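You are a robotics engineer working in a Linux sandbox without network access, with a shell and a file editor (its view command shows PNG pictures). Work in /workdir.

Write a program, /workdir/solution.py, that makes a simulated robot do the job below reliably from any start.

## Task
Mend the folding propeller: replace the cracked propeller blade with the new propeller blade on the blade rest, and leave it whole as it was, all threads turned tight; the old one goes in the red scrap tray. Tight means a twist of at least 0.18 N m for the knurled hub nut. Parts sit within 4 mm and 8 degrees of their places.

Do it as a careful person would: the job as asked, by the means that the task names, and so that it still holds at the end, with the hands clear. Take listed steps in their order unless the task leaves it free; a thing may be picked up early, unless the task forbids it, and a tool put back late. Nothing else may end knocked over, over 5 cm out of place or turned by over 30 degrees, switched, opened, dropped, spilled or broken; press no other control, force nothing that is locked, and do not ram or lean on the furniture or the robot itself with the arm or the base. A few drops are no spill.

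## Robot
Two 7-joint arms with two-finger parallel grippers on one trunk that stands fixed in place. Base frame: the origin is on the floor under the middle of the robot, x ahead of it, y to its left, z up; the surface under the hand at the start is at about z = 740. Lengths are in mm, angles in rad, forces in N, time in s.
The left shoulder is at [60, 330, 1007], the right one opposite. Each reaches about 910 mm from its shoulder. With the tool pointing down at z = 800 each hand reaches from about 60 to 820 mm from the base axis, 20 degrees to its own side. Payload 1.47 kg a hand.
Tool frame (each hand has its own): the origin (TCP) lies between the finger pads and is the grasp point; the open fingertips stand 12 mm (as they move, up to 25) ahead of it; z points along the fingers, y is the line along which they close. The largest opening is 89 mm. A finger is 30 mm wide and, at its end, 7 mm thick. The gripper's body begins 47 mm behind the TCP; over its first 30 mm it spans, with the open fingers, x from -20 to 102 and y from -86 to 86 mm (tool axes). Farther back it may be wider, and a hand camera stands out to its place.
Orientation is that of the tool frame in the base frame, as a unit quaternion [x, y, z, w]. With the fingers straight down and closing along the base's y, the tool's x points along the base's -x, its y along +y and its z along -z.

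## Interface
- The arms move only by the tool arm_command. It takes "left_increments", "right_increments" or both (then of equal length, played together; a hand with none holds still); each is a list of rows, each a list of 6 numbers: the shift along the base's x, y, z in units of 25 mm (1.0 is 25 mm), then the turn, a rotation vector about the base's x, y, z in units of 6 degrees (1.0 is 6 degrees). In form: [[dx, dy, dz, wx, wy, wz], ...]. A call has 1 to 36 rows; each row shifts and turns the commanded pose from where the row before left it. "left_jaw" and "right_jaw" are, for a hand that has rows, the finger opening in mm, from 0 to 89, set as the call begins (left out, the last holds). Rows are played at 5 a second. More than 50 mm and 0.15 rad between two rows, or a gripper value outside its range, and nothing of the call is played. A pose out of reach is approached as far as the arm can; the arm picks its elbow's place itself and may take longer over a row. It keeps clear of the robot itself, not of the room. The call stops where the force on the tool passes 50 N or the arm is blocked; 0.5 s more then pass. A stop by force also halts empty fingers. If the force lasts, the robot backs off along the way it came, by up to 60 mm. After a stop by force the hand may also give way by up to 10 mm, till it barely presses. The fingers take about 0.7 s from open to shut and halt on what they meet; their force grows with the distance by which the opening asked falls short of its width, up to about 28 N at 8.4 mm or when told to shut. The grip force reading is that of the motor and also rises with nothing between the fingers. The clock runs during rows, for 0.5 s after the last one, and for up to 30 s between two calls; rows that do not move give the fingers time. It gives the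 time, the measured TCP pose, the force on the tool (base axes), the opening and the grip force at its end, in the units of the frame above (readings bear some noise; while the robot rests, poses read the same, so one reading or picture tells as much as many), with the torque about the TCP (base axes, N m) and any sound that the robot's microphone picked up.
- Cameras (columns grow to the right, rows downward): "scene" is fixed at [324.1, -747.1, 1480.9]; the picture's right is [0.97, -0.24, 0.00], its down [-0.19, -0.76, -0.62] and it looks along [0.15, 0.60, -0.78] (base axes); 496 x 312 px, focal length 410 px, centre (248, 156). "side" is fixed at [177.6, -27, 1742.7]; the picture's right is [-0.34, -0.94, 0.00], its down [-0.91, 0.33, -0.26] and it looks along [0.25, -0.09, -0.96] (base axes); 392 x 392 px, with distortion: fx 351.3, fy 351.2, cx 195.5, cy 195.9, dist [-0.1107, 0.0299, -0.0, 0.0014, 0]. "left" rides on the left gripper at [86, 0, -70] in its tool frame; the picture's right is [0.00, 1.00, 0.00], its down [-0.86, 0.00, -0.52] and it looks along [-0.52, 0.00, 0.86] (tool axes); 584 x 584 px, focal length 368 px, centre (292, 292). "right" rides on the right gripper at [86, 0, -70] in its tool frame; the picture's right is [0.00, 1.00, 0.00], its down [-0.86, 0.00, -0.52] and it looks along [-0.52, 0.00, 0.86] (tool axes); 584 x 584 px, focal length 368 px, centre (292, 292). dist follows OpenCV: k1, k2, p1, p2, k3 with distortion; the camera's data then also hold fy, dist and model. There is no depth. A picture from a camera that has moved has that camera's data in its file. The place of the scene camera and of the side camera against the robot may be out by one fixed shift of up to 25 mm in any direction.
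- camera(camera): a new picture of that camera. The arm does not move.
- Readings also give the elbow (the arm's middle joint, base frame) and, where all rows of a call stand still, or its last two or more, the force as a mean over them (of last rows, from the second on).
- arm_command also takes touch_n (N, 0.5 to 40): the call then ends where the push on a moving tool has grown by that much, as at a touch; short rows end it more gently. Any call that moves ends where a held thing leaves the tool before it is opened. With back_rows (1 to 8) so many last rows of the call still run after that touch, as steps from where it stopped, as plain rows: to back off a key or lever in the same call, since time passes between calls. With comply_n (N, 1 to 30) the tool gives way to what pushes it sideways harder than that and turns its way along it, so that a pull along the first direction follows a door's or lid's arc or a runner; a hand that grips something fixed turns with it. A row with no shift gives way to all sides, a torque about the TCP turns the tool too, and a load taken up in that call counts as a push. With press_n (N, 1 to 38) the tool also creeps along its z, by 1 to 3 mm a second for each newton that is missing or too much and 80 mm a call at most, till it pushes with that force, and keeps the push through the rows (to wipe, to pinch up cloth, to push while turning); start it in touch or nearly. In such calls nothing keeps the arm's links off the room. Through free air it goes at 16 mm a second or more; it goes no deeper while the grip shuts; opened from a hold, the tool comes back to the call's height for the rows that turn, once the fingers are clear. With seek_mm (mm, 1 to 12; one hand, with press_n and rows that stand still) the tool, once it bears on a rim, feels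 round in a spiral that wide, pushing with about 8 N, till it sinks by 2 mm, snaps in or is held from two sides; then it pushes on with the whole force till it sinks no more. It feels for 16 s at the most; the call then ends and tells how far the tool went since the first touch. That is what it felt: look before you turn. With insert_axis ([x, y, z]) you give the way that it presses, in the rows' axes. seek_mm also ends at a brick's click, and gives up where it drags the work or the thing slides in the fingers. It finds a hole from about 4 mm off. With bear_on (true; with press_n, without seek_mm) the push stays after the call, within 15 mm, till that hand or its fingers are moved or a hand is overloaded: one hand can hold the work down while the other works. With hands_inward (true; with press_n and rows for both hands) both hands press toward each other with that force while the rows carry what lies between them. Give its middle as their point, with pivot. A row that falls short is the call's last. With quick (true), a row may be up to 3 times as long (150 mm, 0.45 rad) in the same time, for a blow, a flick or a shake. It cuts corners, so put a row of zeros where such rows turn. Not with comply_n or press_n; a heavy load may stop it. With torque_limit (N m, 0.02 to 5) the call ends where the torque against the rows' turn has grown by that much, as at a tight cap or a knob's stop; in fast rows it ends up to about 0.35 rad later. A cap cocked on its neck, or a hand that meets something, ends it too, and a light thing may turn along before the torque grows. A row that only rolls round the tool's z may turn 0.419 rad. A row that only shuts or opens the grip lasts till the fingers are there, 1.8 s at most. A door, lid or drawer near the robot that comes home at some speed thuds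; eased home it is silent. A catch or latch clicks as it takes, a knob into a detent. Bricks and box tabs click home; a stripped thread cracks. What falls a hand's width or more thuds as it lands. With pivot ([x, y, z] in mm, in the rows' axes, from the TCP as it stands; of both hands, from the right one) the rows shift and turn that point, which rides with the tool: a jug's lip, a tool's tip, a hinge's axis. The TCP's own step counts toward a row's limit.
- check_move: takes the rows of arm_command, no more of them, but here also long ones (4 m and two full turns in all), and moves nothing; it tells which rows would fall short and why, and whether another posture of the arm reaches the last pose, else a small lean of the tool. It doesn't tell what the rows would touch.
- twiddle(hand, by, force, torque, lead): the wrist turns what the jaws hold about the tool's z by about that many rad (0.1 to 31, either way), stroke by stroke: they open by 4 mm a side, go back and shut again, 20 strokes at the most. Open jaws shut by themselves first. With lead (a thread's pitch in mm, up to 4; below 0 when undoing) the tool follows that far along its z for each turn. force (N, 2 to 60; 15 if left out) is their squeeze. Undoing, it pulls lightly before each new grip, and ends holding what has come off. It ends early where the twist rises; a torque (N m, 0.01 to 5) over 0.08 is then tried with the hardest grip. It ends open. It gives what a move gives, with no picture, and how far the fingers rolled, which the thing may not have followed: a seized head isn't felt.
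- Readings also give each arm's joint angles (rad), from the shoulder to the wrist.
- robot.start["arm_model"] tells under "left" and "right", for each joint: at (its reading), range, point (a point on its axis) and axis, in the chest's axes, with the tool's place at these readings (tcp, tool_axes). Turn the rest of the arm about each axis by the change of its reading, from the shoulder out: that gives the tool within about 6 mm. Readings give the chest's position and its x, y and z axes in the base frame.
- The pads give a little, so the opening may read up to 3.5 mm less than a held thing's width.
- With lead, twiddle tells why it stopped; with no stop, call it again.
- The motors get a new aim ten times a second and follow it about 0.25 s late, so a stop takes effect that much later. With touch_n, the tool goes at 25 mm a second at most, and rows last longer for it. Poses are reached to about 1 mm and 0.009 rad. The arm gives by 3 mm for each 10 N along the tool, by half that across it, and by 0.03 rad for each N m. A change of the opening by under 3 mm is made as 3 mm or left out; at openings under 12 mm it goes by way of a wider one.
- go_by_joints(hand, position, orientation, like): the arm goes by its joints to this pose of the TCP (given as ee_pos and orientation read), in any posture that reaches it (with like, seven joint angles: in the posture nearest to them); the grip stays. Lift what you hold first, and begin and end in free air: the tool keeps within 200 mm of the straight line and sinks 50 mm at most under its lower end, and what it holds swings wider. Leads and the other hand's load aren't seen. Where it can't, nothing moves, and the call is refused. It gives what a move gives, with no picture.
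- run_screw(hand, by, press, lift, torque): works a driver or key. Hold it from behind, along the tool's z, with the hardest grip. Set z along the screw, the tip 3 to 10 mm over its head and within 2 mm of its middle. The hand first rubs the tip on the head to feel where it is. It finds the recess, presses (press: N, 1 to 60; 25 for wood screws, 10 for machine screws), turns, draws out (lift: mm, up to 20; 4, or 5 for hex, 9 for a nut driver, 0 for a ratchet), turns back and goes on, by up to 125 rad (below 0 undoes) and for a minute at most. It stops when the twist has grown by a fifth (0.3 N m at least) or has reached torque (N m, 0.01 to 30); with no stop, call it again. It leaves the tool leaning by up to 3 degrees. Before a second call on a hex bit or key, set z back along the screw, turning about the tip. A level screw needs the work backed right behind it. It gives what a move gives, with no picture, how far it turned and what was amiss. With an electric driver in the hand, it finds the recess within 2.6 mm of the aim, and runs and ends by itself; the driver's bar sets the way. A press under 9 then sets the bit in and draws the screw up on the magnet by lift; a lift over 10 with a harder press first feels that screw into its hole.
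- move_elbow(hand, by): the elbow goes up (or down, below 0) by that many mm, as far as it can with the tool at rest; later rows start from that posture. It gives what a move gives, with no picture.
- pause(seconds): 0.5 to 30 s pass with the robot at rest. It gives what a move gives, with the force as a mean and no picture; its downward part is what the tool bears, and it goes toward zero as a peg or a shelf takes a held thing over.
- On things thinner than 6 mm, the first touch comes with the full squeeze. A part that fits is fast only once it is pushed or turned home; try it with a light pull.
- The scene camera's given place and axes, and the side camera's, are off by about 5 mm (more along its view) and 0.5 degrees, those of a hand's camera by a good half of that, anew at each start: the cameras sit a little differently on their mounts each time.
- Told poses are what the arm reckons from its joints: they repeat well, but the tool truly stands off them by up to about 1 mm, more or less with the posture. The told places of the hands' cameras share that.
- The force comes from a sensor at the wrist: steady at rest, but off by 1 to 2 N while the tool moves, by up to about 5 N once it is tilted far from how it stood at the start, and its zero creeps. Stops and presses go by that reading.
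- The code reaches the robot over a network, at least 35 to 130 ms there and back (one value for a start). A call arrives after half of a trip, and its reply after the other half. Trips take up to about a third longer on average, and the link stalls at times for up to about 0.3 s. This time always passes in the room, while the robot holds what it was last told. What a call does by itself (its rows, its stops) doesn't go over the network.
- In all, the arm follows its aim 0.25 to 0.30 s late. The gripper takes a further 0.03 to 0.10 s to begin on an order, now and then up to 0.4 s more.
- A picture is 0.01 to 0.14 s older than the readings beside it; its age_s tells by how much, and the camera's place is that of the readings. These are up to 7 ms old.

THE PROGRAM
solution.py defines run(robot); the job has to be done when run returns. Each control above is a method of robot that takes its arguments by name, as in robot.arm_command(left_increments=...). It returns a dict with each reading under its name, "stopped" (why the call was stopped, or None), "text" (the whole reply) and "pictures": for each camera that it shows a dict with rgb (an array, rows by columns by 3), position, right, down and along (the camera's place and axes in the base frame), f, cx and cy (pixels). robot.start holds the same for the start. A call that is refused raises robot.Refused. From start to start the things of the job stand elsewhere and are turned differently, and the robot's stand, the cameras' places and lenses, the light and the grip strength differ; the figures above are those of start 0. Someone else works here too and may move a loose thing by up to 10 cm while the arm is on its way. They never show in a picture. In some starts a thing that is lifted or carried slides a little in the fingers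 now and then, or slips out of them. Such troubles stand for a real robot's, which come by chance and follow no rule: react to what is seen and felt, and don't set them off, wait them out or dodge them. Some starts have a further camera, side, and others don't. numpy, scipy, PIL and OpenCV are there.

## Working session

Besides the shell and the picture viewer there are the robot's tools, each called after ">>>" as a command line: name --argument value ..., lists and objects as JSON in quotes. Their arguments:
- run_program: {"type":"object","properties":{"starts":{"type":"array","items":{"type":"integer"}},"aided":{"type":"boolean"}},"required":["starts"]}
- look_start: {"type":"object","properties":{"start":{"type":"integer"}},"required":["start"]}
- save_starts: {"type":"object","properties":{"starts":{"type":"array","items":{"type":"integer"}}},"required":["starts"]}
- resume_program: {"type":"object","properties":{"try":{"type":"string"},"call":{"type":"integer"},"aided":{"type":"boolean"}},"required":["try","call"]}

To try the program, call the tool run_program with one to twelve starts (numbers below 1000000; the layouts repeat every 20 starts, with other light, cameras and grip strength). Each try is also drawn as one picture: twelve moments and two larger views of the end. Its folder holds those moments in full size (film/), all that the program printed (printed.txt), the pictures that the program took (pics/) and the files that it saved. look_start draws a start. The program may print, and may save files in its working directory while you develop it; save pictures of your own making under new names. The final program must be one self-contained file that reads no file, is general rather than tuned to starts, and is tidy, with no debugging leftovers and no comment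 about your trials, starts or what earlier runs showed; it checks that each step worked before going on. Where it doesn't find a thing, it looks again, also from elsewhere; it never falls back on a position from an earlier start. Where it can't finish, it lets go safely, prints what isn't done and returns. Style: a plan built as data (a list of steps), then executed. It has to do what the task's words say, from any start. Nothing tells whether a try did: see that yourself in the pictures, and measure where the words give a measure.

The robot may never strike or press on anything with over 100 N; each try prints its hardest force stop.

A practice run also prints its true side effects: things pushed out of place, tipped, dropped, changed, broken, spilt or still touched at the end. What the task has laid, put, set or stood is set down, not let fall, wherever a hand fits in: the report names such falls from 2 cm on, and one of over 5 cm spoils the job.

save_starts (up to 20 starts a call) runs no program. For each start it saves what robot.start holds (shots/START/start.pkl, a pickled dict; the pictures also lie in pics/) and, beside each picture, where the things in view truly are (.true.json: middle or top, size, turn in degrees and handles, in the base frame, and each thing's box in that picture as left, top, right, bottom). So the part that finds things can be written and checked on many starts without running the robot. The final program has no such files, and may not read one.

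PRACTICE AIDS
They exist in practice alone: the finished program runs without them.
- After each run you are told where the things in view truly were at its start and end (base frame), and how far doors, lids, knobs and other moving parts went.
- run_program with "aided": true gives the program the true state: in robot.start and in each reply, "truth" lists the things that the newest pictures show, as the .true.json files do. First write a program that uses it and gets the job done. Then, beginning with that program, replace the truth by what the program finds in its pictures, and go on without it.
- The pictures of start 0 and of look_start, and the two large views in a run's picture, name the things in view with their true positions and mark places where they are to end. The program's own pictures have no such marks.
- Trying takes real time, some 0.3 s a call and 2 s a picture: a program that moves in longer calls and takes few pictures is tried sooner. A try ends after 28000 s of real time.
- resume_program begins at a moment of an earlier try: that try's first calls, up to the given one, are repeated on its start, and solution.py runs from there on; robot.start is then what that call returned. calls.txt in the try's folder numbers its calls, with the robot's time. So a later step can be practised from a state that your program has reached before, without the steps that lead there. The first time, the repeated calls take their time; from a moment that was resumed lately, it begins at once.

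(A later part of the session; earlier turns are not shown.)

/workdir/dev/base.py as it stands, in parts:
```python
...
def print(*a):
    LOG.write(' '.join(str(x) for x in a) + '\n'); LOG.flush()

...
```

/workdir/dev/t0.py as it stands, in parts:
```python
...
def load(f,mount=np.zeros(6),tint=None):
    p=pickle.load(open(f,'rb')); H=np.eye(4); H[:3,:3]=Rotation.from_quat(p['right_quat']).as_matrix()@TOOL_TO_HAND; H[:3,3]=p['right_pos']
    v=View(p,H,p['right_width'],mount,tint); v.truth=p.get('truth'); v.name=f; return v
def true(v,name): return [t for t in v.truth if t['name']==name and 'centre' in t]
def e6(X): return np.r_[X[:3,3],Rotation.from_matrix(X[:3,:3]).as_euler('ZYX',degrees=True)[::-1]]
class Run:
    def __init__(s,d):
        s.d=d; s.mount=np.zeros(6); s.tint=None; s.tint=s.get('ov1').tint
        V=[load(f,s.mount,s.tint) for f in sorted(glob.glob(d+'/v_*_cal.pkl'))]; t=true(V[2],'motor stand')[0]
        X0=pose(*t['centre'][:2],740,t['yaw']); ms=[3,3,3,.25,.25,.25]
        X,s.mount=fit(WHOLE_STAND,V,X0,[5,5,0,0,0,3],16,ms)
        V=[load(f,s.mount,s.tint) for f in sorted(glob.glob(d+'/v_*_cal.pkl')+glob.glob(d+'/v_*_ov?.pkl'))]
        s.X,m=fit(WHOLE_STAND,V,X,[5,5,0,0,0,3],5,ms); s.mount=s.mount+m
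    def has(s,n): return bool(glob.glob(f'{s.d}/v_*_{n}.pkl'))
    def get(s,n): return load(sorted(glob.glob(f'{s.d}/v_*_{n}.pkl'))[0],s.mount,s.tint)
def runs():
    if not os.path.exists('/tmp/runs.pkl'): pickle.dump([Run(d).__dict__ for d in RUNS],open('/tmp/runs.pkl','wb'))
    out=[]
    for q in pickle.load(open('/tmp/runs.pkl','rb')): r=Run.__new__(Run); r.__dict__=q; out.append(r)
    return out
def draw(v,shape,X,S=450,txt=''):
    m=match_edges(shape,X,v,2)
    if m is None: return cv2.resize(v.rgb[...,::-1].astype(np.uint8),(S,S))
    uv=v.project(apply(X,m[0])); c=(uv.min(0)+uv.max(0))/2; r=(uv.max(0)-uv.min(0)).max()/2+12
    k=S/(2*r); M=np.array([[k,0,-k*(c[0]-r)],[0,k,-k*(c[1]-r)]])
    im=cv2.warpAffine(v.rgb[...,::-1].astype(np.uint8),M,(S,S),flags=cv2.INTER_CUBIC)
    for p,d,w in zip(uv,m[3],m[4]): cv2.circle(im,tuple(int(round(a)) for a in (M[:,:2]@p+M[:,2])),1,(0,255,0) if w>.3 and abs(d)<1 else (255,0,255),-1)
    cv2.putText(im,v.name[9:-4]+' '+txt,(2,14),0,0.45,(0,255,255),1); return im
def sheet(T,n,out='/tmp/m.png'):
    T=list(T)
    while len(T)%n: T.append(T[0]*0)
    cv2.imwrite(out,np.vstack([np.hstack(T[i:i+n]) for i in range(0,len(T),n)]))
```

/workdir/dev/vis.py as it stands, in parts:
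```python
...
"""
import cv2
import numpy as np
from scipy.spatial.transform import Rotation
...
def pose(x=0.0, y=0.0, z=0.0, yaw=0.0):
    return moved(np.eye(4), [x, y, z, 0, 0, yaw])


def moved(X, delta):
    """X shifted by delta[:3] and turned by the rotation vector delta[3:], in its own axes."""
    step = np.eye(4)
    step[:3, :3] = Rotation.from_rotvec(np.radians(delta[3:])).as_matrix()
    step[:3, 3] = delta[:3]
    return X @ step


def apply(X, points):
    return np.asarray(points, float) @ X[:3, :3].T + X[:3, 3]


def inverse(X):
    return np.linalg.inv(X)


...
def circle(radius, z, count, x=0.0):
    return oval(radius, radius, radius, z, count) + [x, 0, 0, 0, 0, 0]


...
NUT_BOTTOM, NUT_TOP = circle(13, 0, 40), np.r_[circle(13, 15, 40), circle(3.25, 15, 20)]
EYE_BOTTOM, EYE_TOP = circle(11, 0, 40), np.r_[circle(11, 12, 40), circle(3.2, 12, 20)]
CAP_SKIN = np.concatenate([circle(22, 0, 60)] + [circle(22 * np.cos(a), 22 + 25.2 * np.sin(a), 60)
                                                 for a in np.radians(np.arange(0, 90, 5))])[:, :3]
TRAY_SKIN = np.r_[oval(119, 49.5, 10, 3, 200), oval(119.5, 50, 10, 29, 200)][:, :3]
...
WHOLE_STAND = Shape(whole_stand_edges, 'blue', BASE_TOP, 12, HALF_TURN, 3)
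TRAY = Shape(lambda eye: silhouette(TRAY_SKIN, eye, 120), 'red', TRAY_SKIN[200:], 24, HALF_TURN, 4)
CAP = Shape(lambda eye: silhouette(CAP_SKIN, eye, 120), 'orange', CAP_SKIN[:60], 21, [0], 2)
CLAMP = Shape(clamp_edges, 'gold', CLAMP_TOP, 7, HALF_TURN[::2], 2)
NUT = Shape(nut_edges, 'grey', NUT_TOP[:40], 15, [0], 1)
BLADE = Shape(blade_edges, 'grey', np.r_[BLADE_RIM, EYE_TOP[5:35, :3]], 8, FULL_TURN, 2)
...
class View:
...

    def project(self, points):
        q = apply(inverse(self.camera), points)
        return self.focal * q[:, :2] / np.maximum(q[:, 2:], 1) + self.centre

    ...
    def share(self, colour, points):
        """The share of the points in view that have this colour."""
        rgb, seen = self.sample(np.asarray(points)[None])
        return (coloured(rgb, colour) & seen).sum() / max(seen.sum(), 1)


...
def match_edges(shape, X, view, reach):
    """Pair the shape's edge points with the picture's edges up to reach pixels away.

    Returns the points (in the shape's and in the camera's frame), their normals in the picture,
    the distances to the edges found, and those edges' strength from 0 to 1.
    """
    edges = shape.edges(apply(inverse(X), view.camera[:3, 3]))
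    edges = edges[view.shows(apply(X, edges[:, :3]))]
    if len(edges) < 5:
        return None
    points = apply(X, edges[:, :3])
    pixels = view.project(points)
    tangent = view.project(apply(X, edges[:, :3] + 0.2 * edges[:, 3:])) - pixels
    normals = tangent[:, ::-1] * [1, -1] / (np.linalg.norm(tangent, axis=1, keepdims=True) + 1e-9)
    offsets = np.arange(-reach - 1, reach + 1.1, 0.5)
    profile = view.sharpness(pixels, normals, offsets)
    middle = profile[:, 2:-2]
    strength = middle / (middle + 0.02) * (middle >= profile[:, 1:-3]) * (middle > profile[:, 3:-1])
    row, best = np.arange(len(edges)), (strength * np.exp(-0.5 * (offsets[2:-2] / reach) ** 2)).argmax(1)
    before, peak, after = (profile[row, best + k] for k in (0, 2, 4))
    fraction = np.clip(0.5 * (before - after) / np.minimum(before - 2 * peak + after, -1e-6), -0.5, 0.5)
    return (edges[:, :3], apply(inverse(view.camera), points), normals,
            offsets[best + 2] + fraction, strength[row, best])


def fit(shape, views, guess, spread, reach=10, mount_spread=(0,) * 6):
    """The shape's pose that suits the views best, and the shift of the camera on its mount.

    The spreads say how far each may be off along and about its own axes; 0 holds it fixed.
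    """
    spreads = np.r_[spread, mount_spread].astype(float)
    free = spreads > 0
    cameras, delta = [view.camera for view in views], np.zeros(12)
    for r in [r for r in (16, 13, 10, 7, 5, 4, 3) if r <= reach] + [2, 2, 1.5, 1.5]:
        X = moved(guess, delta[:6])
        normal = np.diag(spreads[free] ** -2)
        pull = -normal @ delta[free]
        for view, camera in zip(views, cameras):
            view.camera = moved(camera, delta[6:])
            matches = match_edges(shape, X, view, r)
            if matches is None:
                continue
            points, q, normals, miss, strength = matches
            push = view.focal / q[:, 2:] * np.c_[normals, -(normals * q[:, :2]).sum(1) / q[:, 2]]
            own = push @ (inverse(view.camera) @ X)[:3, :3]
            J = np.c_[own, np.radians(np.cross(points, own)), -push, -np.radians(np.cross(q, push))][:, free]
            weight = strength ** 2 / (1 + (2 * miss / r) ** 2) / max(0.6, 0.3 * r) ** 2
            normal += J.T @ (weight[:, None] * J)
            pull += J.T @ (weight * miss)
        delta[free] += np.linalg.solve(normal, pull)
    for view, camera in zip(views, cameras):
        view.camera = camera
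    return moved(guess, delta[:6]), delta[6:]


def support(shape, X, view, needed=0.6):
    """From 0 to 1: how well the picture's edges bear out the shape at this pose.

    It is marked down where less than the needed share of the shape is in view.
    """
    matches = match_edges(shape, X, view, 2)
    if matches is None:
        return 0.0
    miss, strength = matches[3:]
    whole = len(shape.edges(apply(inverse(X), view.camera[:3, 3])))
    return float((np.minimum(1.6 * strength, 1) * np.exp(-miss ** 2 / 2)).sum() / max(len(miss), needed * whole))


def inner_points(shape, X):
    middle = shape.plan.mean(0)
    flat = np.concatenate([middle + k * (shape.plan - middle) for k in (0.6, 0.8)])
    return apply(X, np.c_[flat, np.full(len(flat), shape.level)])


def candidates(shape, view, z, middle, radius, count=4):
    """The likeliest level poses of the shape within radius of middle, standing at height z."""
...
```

View /tmp/m.png

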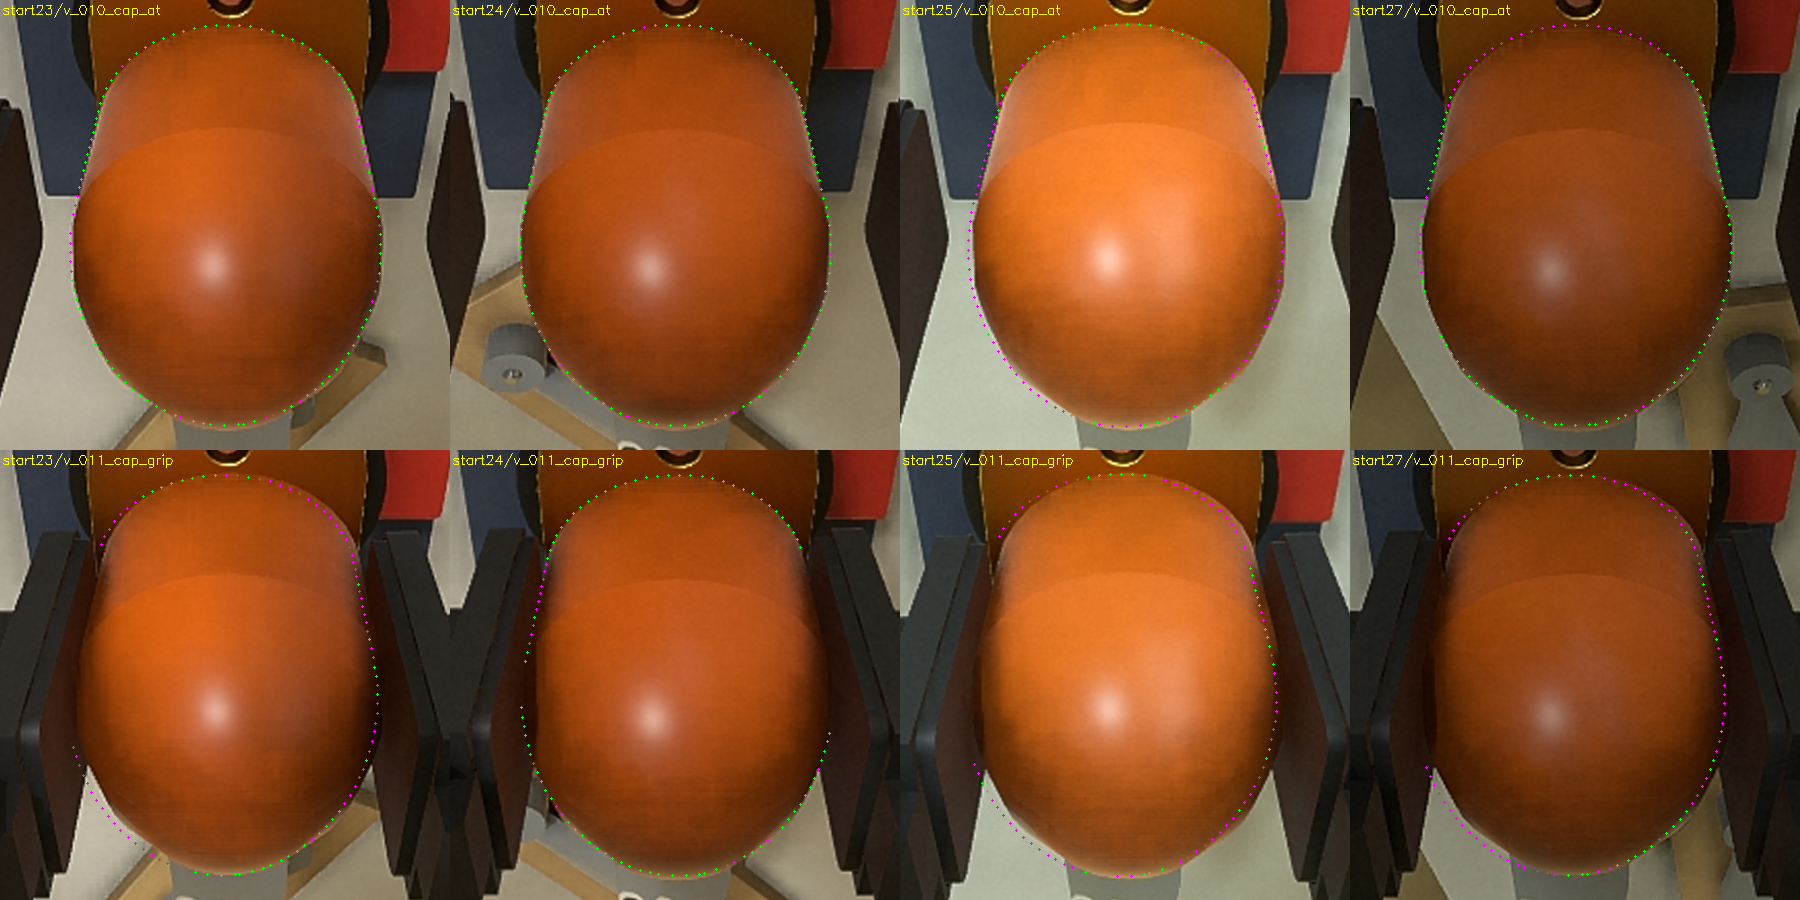

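```bash
cd /workdir; python - <<'EOF'
s=open('dev/vis.py').read()
s=s.replace('''CAP_SKIN = np.concatenate([circle(22, 0, 60)] + [circle(22 * np.cos(a), 22 + 25.2 * np.sin(a), 60)
                                                 for a in np.radians(np.arange(0, 90, 5))])[:, :3]''','''CAP_DOME = [circle(22 * np.cos(a) ** 1.17, 22.2 + 25.3 * np.sin(a), 60)
            for a in np.radians(np.arange(0, 90, 4))]
CAP_SKIN = np.concatenate([circle(22, 0, 60)] + CAP_DOME)[:, :3]''')
open('dev/vis.py','w').write(s)
EOF
cat > dev/t3.py <<'EOF'
from t0 import *
R=runs()
def held(shape,v,G,sp):
    out=[]
    for dx,dz in [(0,0),(-3,0),(3,0),(0,-4),(0,-8),(0,4)]:
        X,_=fit(shape,[v],v.hand@moved(G,[dx,0,dz,0,0,0]),sp,10); out.append((support(shape,X,v,0.5),X))
    s,X=max(out,key=lambda o:o[0]); return inverse(v.hand)@X,s
ims=[]
for n,shape,dep,seat,sp in [('new',BLADE,27,pose(27,0,58),[3,1,3,3,3,4]),('clamp2',CLAMP,26,pose(z=70),[3,1,3,1,3,1]),('nut2',NUT,27,pose(z=90),[3,1,3,1,3,0]),('cap2',CAP,28,pose(z=78),[3,1,3,1,3,0])]:
    E=[];D=[]
    for r in R:
        if not r.has(n+'_near'): continue
        Gs=[]
        for k in('up','over','near'):
            v=r.get(n+'_'+k); G,s=held(shape,v,pose(z=-dep),sp); Gs.append((G,s))
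            if k=='over' and n=='new' and r.d[-2:] in('21','26','29','33','34','31','30','32'): ims.append(draw(v,shape,v.hand@G,txt=f'{s:.2f}'))
        e=e6(inverse(r.X@seat)@r.get(n+'_in').hand@Gs[1][0]) if r.has(n+'_in') else np.full(6,np.nan); E.append(e); D.append(e6(Gs[2][0])-e6(Gs[1][0]))
        if n=='new' or abs(e[:2]).max()>1: print(r.d[-2:],n,e6(Gs[1][0]),np.array([g[1] for g in Gs]),'at in',e[:3],'w',v.opening)
    print(n,'in err mean',np.nanmean(E,0),'sd',np.nanstd(E,0),'near-over',np.mean(D,0),np.std(D,0))
sheet(ims,4)
EOF
time python dev/t3.py
```

```text
21 new [  0.68   0.04 -32.79  -2.29  -2.37  -4.24] [0.57 0.58 0.53] at in [ 0.94 -0.27  0.31] w 22.1
22 new [  2.25  -0.19 -28.17  -2.32   1.08   0.15] [0.94 0.92 0.9 ] at in [ 1.09 -0.04 -0.16] w 21.9
26 new [  0.88  -0.62 -29.91   1.8    2.21   2.67] [0.95 0.7  0.63] at in [ 1.24  0.25 -0.7 ] w 22.1
29 new [  1.31  -1.83 -36.38  -9.17  -3.44   0.54] [0.47 0.34 0.36] at in [nan nan nan] w 24.5
23 new [  3.16   0.23 -27.48  -2.45   0.82  -0.18] [0.92 0.9  0.88] at in [0.71 0.3  0.32] w 22.6
24 new [  0.05   0.52 -27.53  -1.87   1.22  -0.59] [0.92 0.92 0.86] at in [0.69 0.13 0.07] w 22.0
25 new [  2.22   0.09 -26.96  -0.13   0.66  -1.3 ] [0.94 0.92 0.91] at in [ 0.52  0.81 -0.37] w 22.1
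27 new [  1.63  -0.7  -27.82  -2.08   0.86   0.03] [0.88 0.94 0.91] at in [ 1.1   0.12 -0.23] w 22.1
28 new [  0.76   0.46 -27.09   0.48   0.72  -0.05] [0.9  0.9  0.87] at in [ 0.8  -0.06 -0.3 ] w 22.0
30 new [  1.9   -0.99 -26.66  -2.27   0.56  -0.7 ] [0.91 0.89 0.87] at in [ 1.31 -0.36  0.24] w 22.1
31 new [  1.2   -0.03 -28.83   0.68   0.2   -0.41] [0.91 0.85 0.83] at in [ 0.91  0.14 -0.64] w 22.1
32 new [  1.66   0.87 -28.23  -1.78   1.25  -0.67] [0.9  0.9  0.86] at in [ 0.15  0.29 -0.33] w 22.0
33 new [  3.35  -1.99 -26.49 -15.63  -0.95   0.46] [0.87 0.88 0.86] at in [nan nan nan] w 24.4
34 new [  2.57  -0.53 -28.71   0.35   2.89   0.49] [0.92 0.91 0.9 ] at in [ 0.44 -0.36 -0.02] w 22.1
36 new [  0.52   1.33 -27.81   0.16   0.38  -0.46] [0.86 0.86 0.8 ] at in [ 0.55  0.19 -0.3 ] w 22.0
38 new [  2.01   0.57 -26.63  -1.95   0.94   0.6 ] [0.9  0.91 0.89] at in [ 1.28 -0.37 -0.23] w 22.0
new in err mean [ 0.84  0.05 -0.17 -0.99  0.88 -0.35] sd [0.34 0.32 0.31 1.39 1.1  1.33] near-over [ 0.66  0.19 -0.06  1.1   0.04 -0.2 ] [1.38 0.67 1.12 4.34 0.56 0.93]
25 clamp2 [  1.41   0.34 -25.91  -0.41  -0.17  -0.05] [0.91 0.89 0.89] at in [0.07 1.3  0.38] w 44.0
30 clamp2 [  2.26  -1.17 -25.82   0.04  -0.16  -0.21] [0.86 0.83 0.85] at in [ 1.81 -0.44  0.58] w 43.9
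clamp2 in err mean [ 0.28  0.17  0.35 -0.16 -0.1   0.04] sd [0.55 0.47 0.36 0.75 0.3  0.41] near-over [-0.14 -0.08 -0.01  0.01  0.1   0.05] [0.32 0.19 0.2  0.07 0.08 0.08]
22 nut2 [  1.45  -0.16 -27.    -0.08   0.36  -0.  ] [0.97 0.94 0.95] at in [ 1.14  0.14 -0.7 ] w 26.0
28 nut2 [  1.33   0.68 -27.34  -0.26  -0.02   0.  ] [0.95 0.95 0.94] at in [2.23 0.64 2.26] w 25.1
30 nut2 [  2.07  -1.24 -27.46  -0.16   0.16  -0.  ] [0.93 0.93 0.95] at in [ 1.36 -0.69 -0.45] w 25.9
nut2 in err mean [ 0.63  0.03 -0.05 -0.07  0.34  0.14] sd [0.63 0.36 0.69 0.43 0.29 0.43] near-over [-0.37  0.    0.28 -0.15  0.29 -0.  ] [0.22 0.22 0.25 0.18 0.24 0.  ]
30 cap2 [  2.34  -1.19 -27.57  -0.28   1.31  -0.  ] [0.81 0.82 0.82] at in [ 1.08 -0.73  1.62] w 42.7
cap2 in err mean [ 0.29  0.21  1.57 -0.08  0.84  0.14] sd [0.35 0.46 0.49 0.36 0.93 0.44] near-over [ 0.01 -0.08 -0.12 -0.11  0.13 -0.  ] [0.25 0.24 0.31 0.23 1.12 0.  ]
real	0m11.715s
user	0m11.510s
sys	0m0.238s
```

View /tmp/m.png

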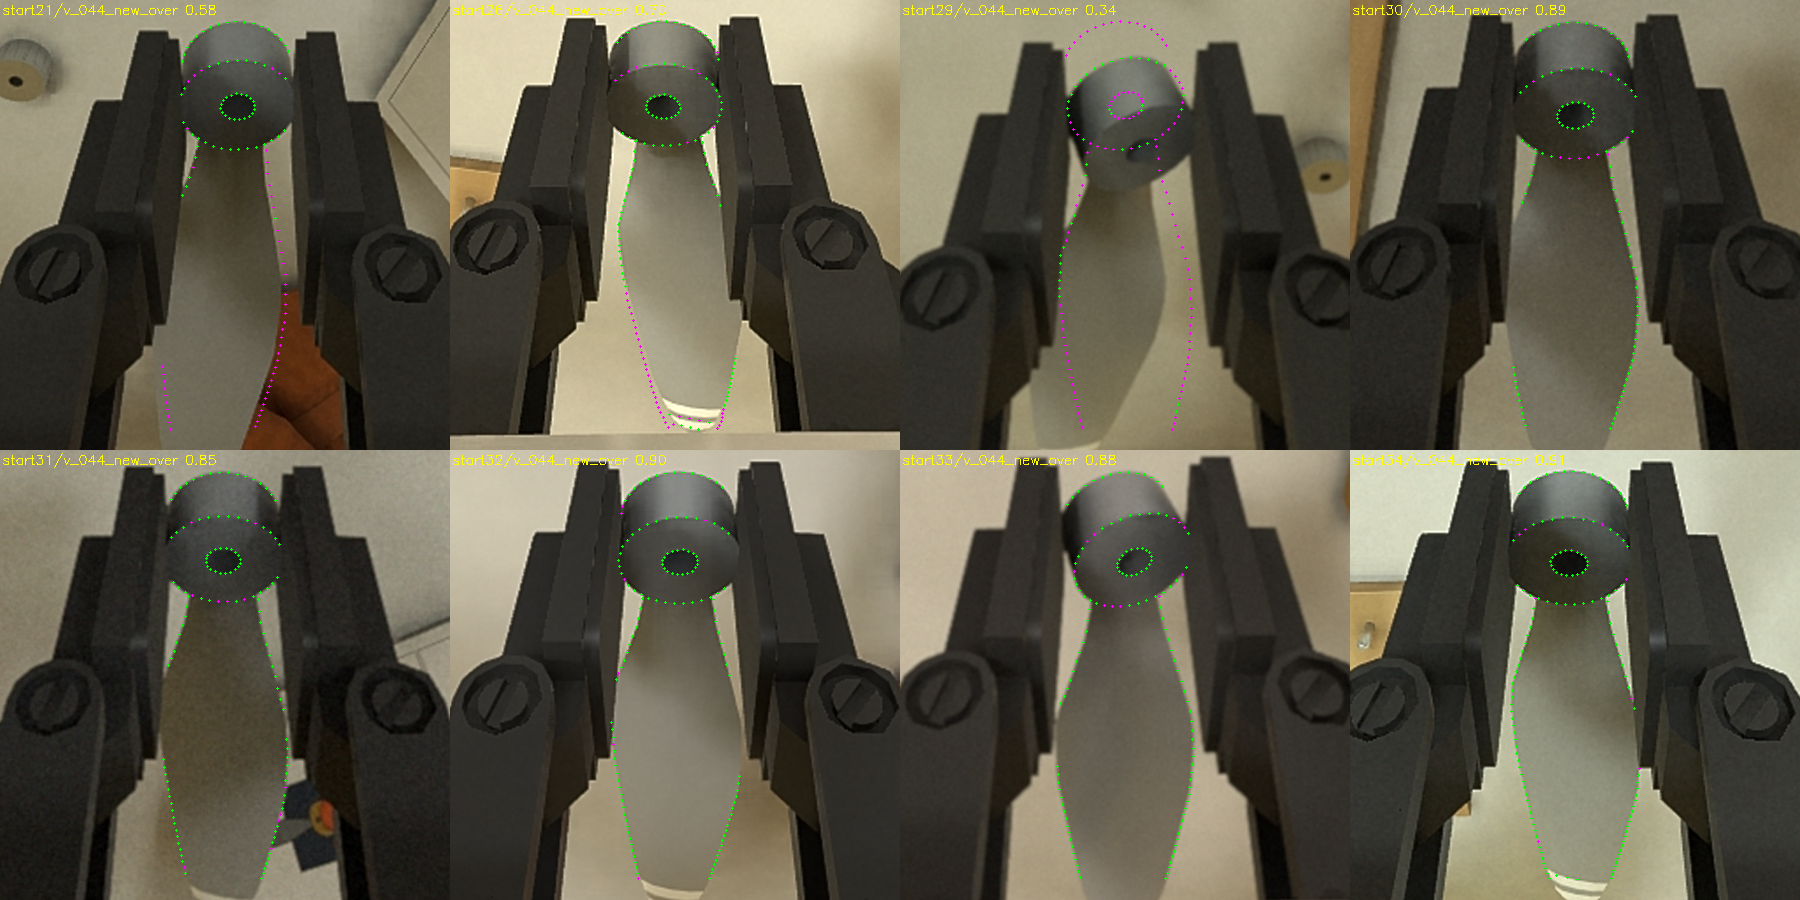

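```bash
cd /workdir; python - <<'EOF'
s=open('dev/vis.py').read()
a=s.index('def fit(shape'); b=s.index('def support(')
s=s[:a]+'''def adjust(shape, views, guess, spreads, start, reach):
    """Least squares on the edges. Returns how far the shape and the camera are off their guesses.

    Both are given as shifts and turns in their own axes, twelve numbers in all. The spreads say
    how far each number is expected to go; a spread of 0 holds it fixed.
    """
    spreads, delta = np.array(spreads, float), np.array(start, float)
    free = spreads > 0
    for r in [r for r in (16, 13, 10, 7, 5, 4, 3) if r <= reach] + [2, 2, 1.5, 1.5]:
        X = moved(guess, delta[:6])
        normal = np.diag(spreads[free] ** -2)
        pull = -normal @ delta[free]
        for view in views:
            view = view.remounted(delta[6:])
            matches = match_edges(shape, X, view, r)
            if matches is None:
                continue
            points, q, normals, miss, strength = matches
            push = view.focal / q[:, 2:] * np.c_[normals, -(normals * q[:, :2]).sum(1) / q[:, 2]]
            own = push @ (inverse(view.camera) @ X)[:3, :3]
            J = np.c_[own, np.radians(np.cross(points, own)), -push, -np.radians(np.cross(q, push))][:, free]
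            weight = strength ** 2 / (1 + (2 * miss / r) ** 2) / max(0.6, 0.3 * r) ** 2
            normal += J.T @ (weight[:, None] * J)
            pull += J.T @ (weight * miss)
        delta[free] += np.linalg.solve(normal, pull)
    return delta


def fit(shape, views, guess, spread, rounds=1, needed=0.6):
    """The shape's pose near guess that suits the views best, and the support for it.

    Each of the rounds tries again from starts all round the best pose so far.
    """
    spreads = np.r_[spread, np.zeros(6)]

    def attempt(start):
        delta = adjust(shape, views, guess, spreads, start, 10)
        return np.mean([support(shape, moved(guess, delta[:6]), view, needed) for view in views]), delta

    score, delta = attempt(np.zeros(12))
    for _ in range(rounds):
        if score > 0.85:
            break
        steps = [sign * 1.5 * step for step in np.diag(spreads)[spreads > 1] for sign in (1, -1)]
        score, delta = max([(score, delta)] + [attempt(delta + step) for step in steps], key=lambda a: a[0])
    return moved(guess, delta[:6]), score


'''+s[b:]
s=s.replace('''    def project(self, points):''','''    def remounted(self, shift):
        other = copy.copy(self)
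        other.camera = moved(self.camera, shift)
        return other

    def project(self, points):''').replace("import cv2\n","import copy\n\nimport cv2\n")
s=s.replace("circle(11, 0, 40), np.r_[circle(11, 12, 40), circle(3.2, 12, 20)]","circle(10.9, 0, 40), np.r_[circle(10.9, 12, 40), circle(3.15, 12, 20)]")
open('dev/vis.py','w').write(s)
s=open('dev/t0.py').read()
s=s.replace("X,s.mount=fit(WHOLE_STAND,V,X0,[5,5,0,0,0,3],16,ms)","dl=adjust(WHOLE_STAND,V,X0,[5,5,0,0,0,3]+ms,np.zeros(12),16); X=moved(X0,dl[:6]); s.mount=dl[6:]")
s=s.replace("s.X,m=fit(WHOLE_STAND,V,X,[5,5,0,0,0,3],5,ms); s.mount=s.mount+m","dl=adjust(WHOLE_STAND,V,X,[5,5,0,0,0,3]+ms,np.zeros(12),5); s.X=moved(X,dl[:6]); s.mount=s.mount+dl[6:]")
open('dev/t0.py','w').write(s)
s=open('dev/t3.py').read()
a=s.index('def held'); b=s.index('ims=[]')
s=s[:a]+'''def held(shape,v,G,sp):
    X,s=fit(shape,[v],v.hand@G,sp,3,0.5); return inverse(v.hand)@X,s
'''+s[b:]
s=s.replace("if n=='new' or abs(e[:2]).max()>1:","if abs(e[:2]).max()>1 or min(g[1] for g in Gs)<0.8:").replace("[3,1,3,3,3,4]","[3,1,3,4,3,4]")
open('dev/t3.py','w').write(s)
EOF
rm /tmp/runs.pkl; time python dev/t3.py
cat > dev/t4.py <<'EOF'
from t0 import *
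R=runs()
def search(shape,v,z,sp,mid=None,rad=330,count=4):
    if mid is None: mid=apply(v.hand,[0,0,0])
    out=[fit(shape,[v],c,sp,0) for c in candidates(shape,v,z,mid,rad,count)]
    return [(X,s,v.share(shape.colour,inner_points(shape,X))) for X,s in out]
tests={'stand':(WHOLE_STAND,'motor stand',['ov0','ov1','ov2'],740,[6,6,0,0,0,4],0,8),
'tray':(TRAY,'red scrap tray',['ov1','ov2','tray'],740,[8,8,0,0,0,4],0,8),
'blade':(BLADE,'propeller blade',['ov0','ov1','new_hi','new_lo'],746,[4,4,4,4,3,3],-79.5,6),
'cap':(CAP,'spinner cap',['nut_hi','cap2_hi','cap2_lo','old_hi'],740,[6,6,0,0,0,0],0,4),
'clamp':(CLAMP,'blade clamp',['old_hi','clamp2_hi','clamp2_lo','new_hi'],740,[4,4,0,0,0,6],0,4),
'nut':(NUT,'knurled hub nut',['clamp_hi','nut2_hi','nut2_lo','new_hi'],740,[3,3,0,0,0,0],0,4)}
for k in sys.argv[1:]:
    shape,name,views,z,sp,off,tol=tests[k]; t0=time.time(); n=0
    for vn in views:
        good=[];bad=[];miss=[];err=[]
        for r in R:
            if not r.has(vn): continue
            v=r.get(vn); T=[t for t in true(v,name) if k in('stand',) or 700<t['centre'][2]<780]
            c=None
            if T: t=T[0]; c=apply(pose(*t['centre'][:2],0,t['yaw']),[off,0,0])
            if k in('stand','blade') and vn[:2]=='ov': v=load(v.name,np.zeros(6),r.tint)
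            hit=False; n+=1
            for X,s,col in search(shape,v,z,sp,rad=330 if vn[:2]=='ov' else 200):
                if c is not None and np.linalg.norm(X[:2,3]-c[:2])<(tol+6 if vn[:2]=='ov' else tol): good.append((round(s,2),round(col,2),r.d[-2:])) if not hit else 0; hit=True; err.append(X[:2,3]-c[:2])
                else: bad.append((round(s,2),round(col,2),r.d[-2:]))
            if c is not None and not hit: miss.append(r.d[-2:]+str(v.project(np.array([[*t['centre']]]))[0].round()))
        f=lambda L:' '.join(f'{a}/{b}@{c}' for a,b,c in L)
        print(k,vn,'GOOD',len(good),f(sorted(good)[:4]),'| BAD',f(sorted(bad,key=lambda b:-b[0]*min(1,2*b[1]))[:3]),'| MISS',*miss, '| sd',np.std(err,0) if err else '')
    print('time',(time.time()-t0)/n)
EOF
(python dev/t4.py stand tray cap clamp > /tmp/a.txt & python dev/t4.py blade nut > /tmp/b.txt; wait); cat /tmp/a.txt /tmp/b.txt
```

```text
36 new [ -0.06   1.37 -27.26   0.38   0.54  -0.46] [0.86 0.85 0.8 ] at in [-0.03  0.23  0.25] w 22.0
new in err mean [ 0.33  0.04  0.31 -1.01  1.04 -0.41] sd [0.32 0.31 0.27 1.24 1.41 1.64] near-over [ 0.27  0.04 -0.27  0.05 -0.04  0.01] [0.27 0.2  0.2  0.23 0.08 0.06]
25 clamp2 [  1.41   0.34 -25.91  -0.41  -0.17  -0.05] [0.91 0.89 0.89] at in [0.07 1.3  0.38] w 44.0
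30 clamp2 [  2.24  -1.16 -25.8    0.04  -0.15  -0.16] [0.86 0.83 0.85] at in [ 1.78 -0.44  0.6 ] w 43.9
clamp2 in err mean [ 0.27  0.18  0.36 -0.16 -0.09  0.04] sd [0.55 0.47 0.37 0.74 0.3  0.41] near-over [-0.13 -0.08 -0.01  0.01  0.1   0.04] [0.3  0.19 0.2  0.07 0.07 0.07]
22 nut2 [  1.42  -0.16 -26.98  -0.07   0.37  -0.  ] [0.97 0.94 0.95] at in [ 1.12  0.14 -0.68] w 26.0
28 nut2 [  1.37   0.67 -27.38  -0.27  -0.04   0.  ] [0.95 0.95 0.94] at in [2.28 0.63 2.22] w 25.1
30 nut2 [  2.03  -1.24 -27.43  -0.16   0.18  -0.  ] [0.93 0.93 0.95] at in [ 1.33 -0.69 -0.42] w 25.9
nut2 in err mean [ 0.62  0.03 -0.05 -0.05  0.34  0.14] sd [0.64 0.36 0.68 0.43 0.29 0.43] near-over [-0.38  0.    0.28 -0.16  0.29 -0.  ] [0.24 0.22 0.24 0.17 0.24 0.  ]
21 cap2 [ -0.57   0.63 -28.66  -0.02   0.23  -0.  ] [0.85 0.79 0.83] at in [0.25 0.59 1.74] w 43.9
22 cap2 [ -0.02  -0.45 -27.6   -0.29   1.39  -0.  ] [0.86 0.79 0.88] at in [0.54 0.15 1.6 ] w 44.0
24 cap2 [ -1.64   0.37 -27.72   0.01   1.9    0.  ] [0.8  0.77 0.78] at in [0.31 0.   1.27] w 44.1
30 cap2 [  2.33  -1.2  -27.59  -0.29   1.37  -0.  ] [0.81 0.82 0.82] at in [ 1.08 -0.73  1.61] w 42.7
cap2 in err mean [ 0.29  0.21  1.57 -0.07  0.84  0.14] sd [0.35 0.46 0.49 0.36 0.89 0.44] near-over [ 0.01 -0.08 -0.1  -0.11  0.1  -0.  ] [0.25 0.24 0.29 0.23 1.08 0.  ]
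stand ov0 GOOD 8 0.25/0.76@25 0.36/0.56@26 0.58/0.59@29 0.76/0.38@24 | BAD 0.49/0.51@38 0.42/0.8@21 0.44/0.36@23 | MISS 21[435. -42.] 22[ 147. -319.] 27[ 229. -124.] 30[ 338. -104.] 31[ 327. -309.] 33[ 287. -424.] 34[ 360. -496.] 36[  58. -382.] | sd [3.21 4.57]
stand ov1 GOOD 16 0.72/0.52@36 0.75/0.42@28 0.75/0.52@22 0.78/0.57@38 | BAD 0.57/0.48@32 0.54/0.48@29 0.6/0.43@21 | MISS | sd [2.66 3.27]
stand ov2 GOOD 5 0.73/0.7@22 0.75/0.69@31 0.78/0.46@36 0.81/0.74@33 | BAD 0.41/0.71@23 0.4/0.6@23 0.39/0.47@34 | MISS 21[ 114. -245.] 26[  20. -241.] 29[ 197. -379.] 23[ 325. -397.] 24[ 462. -338.] 25[ 170. -247.] 27[ 356. -143.] 28[ 280. -945.] 30[ 240. -167.] 32[ 133. -519.] 38[ 276. -495.] | sd [2.28 4.94]
time 0.4923364321390788
tray ov1 GOOD 4 0.59/0.94@27 0.6/1.0@32 0.89/1.0@28 0.98/1.0@24 | BAD 0.85/1.0@26 0.83/0.96@23 0.76/1.0@23 | MISS 21[ 132. -195.] 22[ 178. -196.] 26[244.  49.] 23[222.  81.] 25[  90. -118.] 31[ 164. -198.] 33[121. -41.] 34[ 307. -230.] | sd [1.41 0.41]
tray ov2 GOOD 16 0.71/1.0@32 0.72/0.92@36 0.72/1.0@30 0.77/1.0@29 | BAD 0.74/1.0@24 0.73/0.96@23 0.73/1.0@28 | MISS | sd [1.39 1.5 ]
tray tray GOOD 3 0.85/0.95@26 0.85/0.98@31 0.93/1.0@22 | BAD 0.95/1.0@27 0.93/1.0@28 0.93/1.0@32 | MISS 21[286. 228.] 29[292. 227.] 23[293. 223.] 24[292. 223.] 25[291. 214.] 27[294. 222.] 28[292. 223.] 30[296. 225.] 32[293. 223.] 33[294. 221.] 34[290. 216.] 36[287. 224.] 38[295. 226.] | sd [0.6  5.29]
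time 0.2897038509448369
cap nut_hi GOOD 13 0.56/1.0@21 0.83/1.0@38 0.84/0.98@28 0.84/1.0@23 | BAD 0.43/0.96@31 0.42/0.98@28 0.41/0.97@28 | MISS 29[451. 381.] 32[12. -4.] 33[585.  16.] | sd [0.94 1.29]
cap cap2_hi GOOD 13 0.75/1.0@31 0.79/1.0@30 0.81/1.0@36 0.82/1.0@21 | BAD 0.45/1.0@25 0.45/0.99@28 0.44/0.87@21 | MISS | sd [1.06 1.41]
cap cap2_lo GOOD 13 0.8/1.0@31 0.81/1.0@32 0.83/1.0@36 0.84/1.0@26 | BAD 0.34/0.78@24 0.34/0.9@30 0.34/0.88@31 | MISS | sd [0.93 1.14]
cap old_hi GOOD 12 0.8/0.99@34 0.83/1.0@36 0.83/1.0@38 0.84/0.98@26 | BAD 0.49/0.99@21 0.43/0.98@28 0.4/0.98@26 | MISS 21[-1. 56.] 29[459. 356.] 32[ -3. -77.] 33[610. -50.] | sd [0.91 1.38]
time 0.09419988763743434
clamp old_hi GOOD 7 0.52/0.98@36 0.55/1.0@38 0.87/0.99@31 0.9/1.0@23 | BAD 0.44/0.99@22 0.42/0.69@31 0.41/0.68@28 | MISS 21[  39. -170.] 26[-39. 233.] 29[  -7. -483.] 25[170. 362.] 27[  24. -107.] 30[  43. -260.] 32[  22. -387.] 33[451. 334.] | sd [1.06 1.28]
clamp clamp2_hi GOOD 13 0.87/1.0@30 0.88/1.0@24 0.88/1.0@31 0.89/1.0@22 | BAD 0.38/0.63@38 0.37/0.65@31 0.36/0.72@28 | MISS | sd [0.73 0.91]
clamp clamp2_lo GOOD 13 0.89/1.0@31 0.91/0.99@24 0.91/0.99@28 0.91/1.0@21 | BAD 0.36/0.67@31 0.34/0.73@27 0.34/0.8@31 | MISS | sd [0.69 0.97]
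clamp new_hi GOOD 5 0.5/1.0@23 0.8/1.0@26 0.88/0.99@24 0.9/1.0@22 | BAD 0.39/0.73@22 0.39/1.0@28 0.38/0.86@24 | MISS 21[ 468. -474.] 29[182. 418.] 27[ -253. -1091.] 28[441. 344.] 30[  76. -893.] 31[1129. -583.] 32[ 224. -286.] 33[ 730. -485.] 36[1066. -204.] 38[551. 395.] | sd [0.53 1.49]
time 0.26479165951410927
blade ov0 GOOD 15 0.77/1.0@33 0.83/0.97@23 0.84/1.0@26 0.88/0.97@21 | BAD 0.6/0.89@25 0.6/0.71@36 0.59/0.77@24 | MISS 29[188. -82.] | sd [1.96 3.34]
blade ov1 GOOD 12 0.63/1.0@29 0.82/0.94@24 0.85/1.0@21 0.86/1.0@31 | BAD 0.71/1.0@26 0.61/0.59@36 0.6/0.91@38 | MISS 26[239. 368.] 23[276. 429.] 28[210. 437.] 33[170. 367.] | sd [2.93 3.16]
blade new_hi GOOD 16 0.47/0.72@29 0.54/0.98@33 0.64/0.96@26 0.73/1.0@22 | BAD 0.45/0.87@29 0.44/0.96@28 0.42/0.97@31 | MISS | sd [1.32 2.  ]
blade new_lo GOOD 14 0.4/0.62@29 0.53/0.93@26 0.6/1.0@25 0.62/1.0@38 | BAD 0.55/0.95@33 0.49/0.76@29 0.48/0.94@21 | MISS 21[284. 416.] 33[292. 406.] | sd [1.16 1.11]
time 1.8924642130732536
nut clamp_hi GOOD 10 0.81/0.0@30 0.85/1.0@33 0.87/1.0@31 0.87/1.0@34 | BAD 0.55/0.89@22 0.5/0.99@28 0.49/1.0@32 | MISS 22[573.  60.] 29[395. 432.] 25[18. 40.] | sd [0.83 1.03]
nut nut2_hi GOOD 13 0.83/1.0@30 0.84/1.0@38 0.86/1.0@31 0.87/1.0@28 | BAD 0.42/0.94@28 0.4/0.92@21 0.4/0.91@27 | MISS | sd [0.93 1.3 ]
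nut nut2_lo GOOD 13 0.81/1.0@31 0.9/1.0@30 0.91/1.0@38 0.92/1.0@21 | BAD 0.4/0.98@31 0.39/0.92@22 0.39/1.0@28 | MISS | sd [0.99 0.85]
nut new_hi GOOD 3 0.82/0.69@31 0.89/1.0@38 0.94/0.9@21 | BAD 0.59/0.92@24 0.58/0.92@36 0.55/0.95@30 | MISS | sd [0.21 0.93]
time 0.12230544254697602
real	0m15.724s
user	0m15.073s
sys	0m0.668s
```

```bash
cd /workdir; python - <<'EOF'
s=open('dev/vis.py').read()
a=s.index('def support('); b=s.index('def inner_points')
s=s[:a]+'''def support(shape, X, view, needed=0.6):
    """From 0 to 1: how well the picture's edges bear out the shape at this pose.

    Lengthwise and crosswise edges count alike, and each kind is marked down where less than the
    needed share of it is in view.
    """
    matches = match_edges(shape, X, view, 2)
    if matches is None:
        return 0.0
    seen, _, _, miss, strength = matches
    borne_out = np.minimum(1.6 * strength, 1) * np.exp(-miss ** 2 / 2)
    every = shape.edges(apply(inverse(X), view.camera[:3, 3]))
    kinds = [[(abs(edges[:, 3]) > abs(edges[:, 4])) == lengthwise for edges in (seen, every)]
             for lengthwise in (True, False)]
    return float(np.mean([borne_out[some].sum() / max(some.sum(), needed * whole.sum(), 1)
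                          for some, whole in kinds]))


'''+s[b:]
s=s.replace("    return (edges[:, :3], apply(inverse(view.camera), points), normals,\n            offsets[best + 2] + fraction, strength[row, best])","    return (edges, apply(inverse(view.camera), points), normals, offsets[best + 2] + fraction,\n            strength[row, best])")
s=s.replace("            points, q, normals, miss, strength = matches\n","            edges, q, normals, miss, strength = matches\n").replace("np.cross(points, own)","np.cross(edges[:, :3], own)")
s=s.replace("Returns the points (in the shape's and in the camera's frame), their normals in the picture,\n    the distances","Returns the edge points in view, their places in the camera's frame, their normals in the picture,\n    the distances")
open('dev/vis.py','w').write(s)
s=open('dev/t0.py').read(); s=s.replace("apply(X,m[0])","apply(X,m[0][:,:3])"); open('dev/t0.py','w').write(s)
EOF
cat > dev/t5.py <<'EOF'
from t0 import *
R=runs(); ims=[]
for r in R:
    V=[r.get('new_hi'),r.get('new_lo')]; t=[t for t in true(V[0],'propeller blade') if t['centre'][2]<780][0]
    c=apply(pose(*t['centre'][:2],0,t['yaw']),[-79.5,0,0]); t0=time.time()
    C=candidates(BLADE,V[0],746,c,130,3)
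    F=[fit(BLADE,V[:1],moved(q,[0,0,2,0,2,0]),[4,4,4,7,3,3],2) for q in C]; X,s=max(F,key=lambda f:f[1])
    X2,s2=fit(BLADE,V,X,[3,3,3,6,3,3],2)
    print(r.d[-2:],[round(f[1],2) for f in F],e6(X)-[*c,0,0,t['yaw']],round(s2,2),e6(X2)-[*c,0,0,t['yaw']],t['centre'][2],t['tilt'],round(time.time()-t0,1))
    if r.d[-2:] in('21','26','29','33','22','38'): ims+=[draw(v,BLADE,X2,S=400) for v in V]
sheet(ims,4)
EOF
python dev/t5.py
```

```text
21 [np.float64(0.88), np.float64(0.43), np.float64(0.46)] [  0.6    1.21 742.82  -1.55  -2.54  -0.41] 0.87 [  0.71   0.23 740.04  -1.53  -3.24  -0.38] 751.0 3 1.5
22 [np.float64(0.94), np.float64(0.45), np.float64(0.47)] [ -0.89   0.09 748.64  -2.6    1.45   0.15] 0.93 [ -0.61   0.23 749.17  -2.32   1.6    0.11] 753.0 3 1.5
26 [np.float64(0.88), np.float64(0.43), np.float64(0.33)] [  0.11   1.11 741.79  -5.07   2.43  -0.41] 0.88 [  0.05   1.04 741.78  -5.23   2.44  -0.43] 744.0 6 1.3
29 [np.float64(0.48), np.float64(0.79), np.float64(0.3)] [  2.15   1.1  745.5  -19.09   2.16  -0.4 ] 0.8 [  2.42   0.88 746.29 -19.42   2.38  -0.43] 749.0 20 2.2
23 [np.float64(0.92), np.float64(0.5), np.float64(0.41)] [  0.22  -1.36 749.7   -2.46   1.5   -0.34] 0.92 [  0.19  -1.61 749.05  -2.45   1.35  -0.34] 753.0 3 1.4
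24 [np.float64(0.96), np.float64(0.51), np.float64(0.33)] [ -0.03   1.32 749.22  -2.62   1.4   -0.21] 0.9 [  0.32   1.64 749.3   -2.01   1.43  -0.25] 753.0 3 1.4
25 [np.float64(0.95), np.float64(0.45), np.float64(0.49)] [ -1.36  -0.66 749.22  -2.46   1.23  -0.33] 0.93 [ -1.39  -0.9  748.37  -2.91   1.06  -0.31] 753.0 3 1.5
27 [np.float64(0.94), np.float64(0.48), np.float64(0.41)] [ -1.     0.56 749.09  -2.48   1.43   0.02] 0.94 [ -1.05   0.69 749.55  -2.53   1.54   0.03] 753.0 3 1.3
28 [np.float64(0.93), np.float64(0.53), np.float64(0.44)] [ -0.65   1.03 750.28  -2.12   1.57   0.37] 0.93 [ -0.75   0.6  749.2   -2.79   1.37   0.42] 753.0 3 1.7
30 [np.float64(0.89), np.float64(0.52), np.float64(0.41)] [ -0.41   0.58 750.96  -1.61   1.6   -0.66] 0.89 [ -0.93   0.46 750.06  -2.78   1.4   -0.59] 753.0 3 1.6
31 [np.float64(0.93), np.float64(0.5), np.float64(0.52)] [  0.27   0.87 749.86  -2.86   1.59  -0.75] 0.91 [  0.37   1.08 750.62  -2.35   1.78  -0.78] 753.0 3 1.4
32 [np.float64(0.94), np.float64(0.48), np.float64(0.46)] [  1.27   0.13 749.84  -2.61   1.44  -0.59] 0.93 [  1.36  -0.14 749.12  -2.35   1.36  -0.59] 753.0 3 1.3
33 [np.float64(0.77), np.float64(0.38), np.float64(0.33)] [ -1.91   0.15 744.96 -18.64  -0.23   0.49] 0.78 [ -2.16  -0.14 743.89 -18.52  -0.5    0.43] 750.0 18 2.3
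34 [np.float64(0.96), np.float64(0.51), np.float64(0.39)] [  0.17  -1.12 749.    -2.34   1.31  -0.16] 0.94 [  0.14  -1.3  748.4   -2.53   1.2   -0.13] 753.0 3 1.7
36 [np.float64(0.95), np.float64(0.44), np.float64(0.42)] [  0.93   0.53 749.62  -2.58   1.22  -0.62] 0.91 [  1.09   0.04 748.03  -3.04   0.9   -0.56] 753.0 3 1.6
38 [np.float64(0.96), np.float64(0.48), np.float64(0.47)] [  0.05  -1.21 749.05  -2.19   1.37   0.17] 0.93 [ -0.23  -1.2  748.96  -2.68   1.39   0.2 ] 753.0 3 1.5
```

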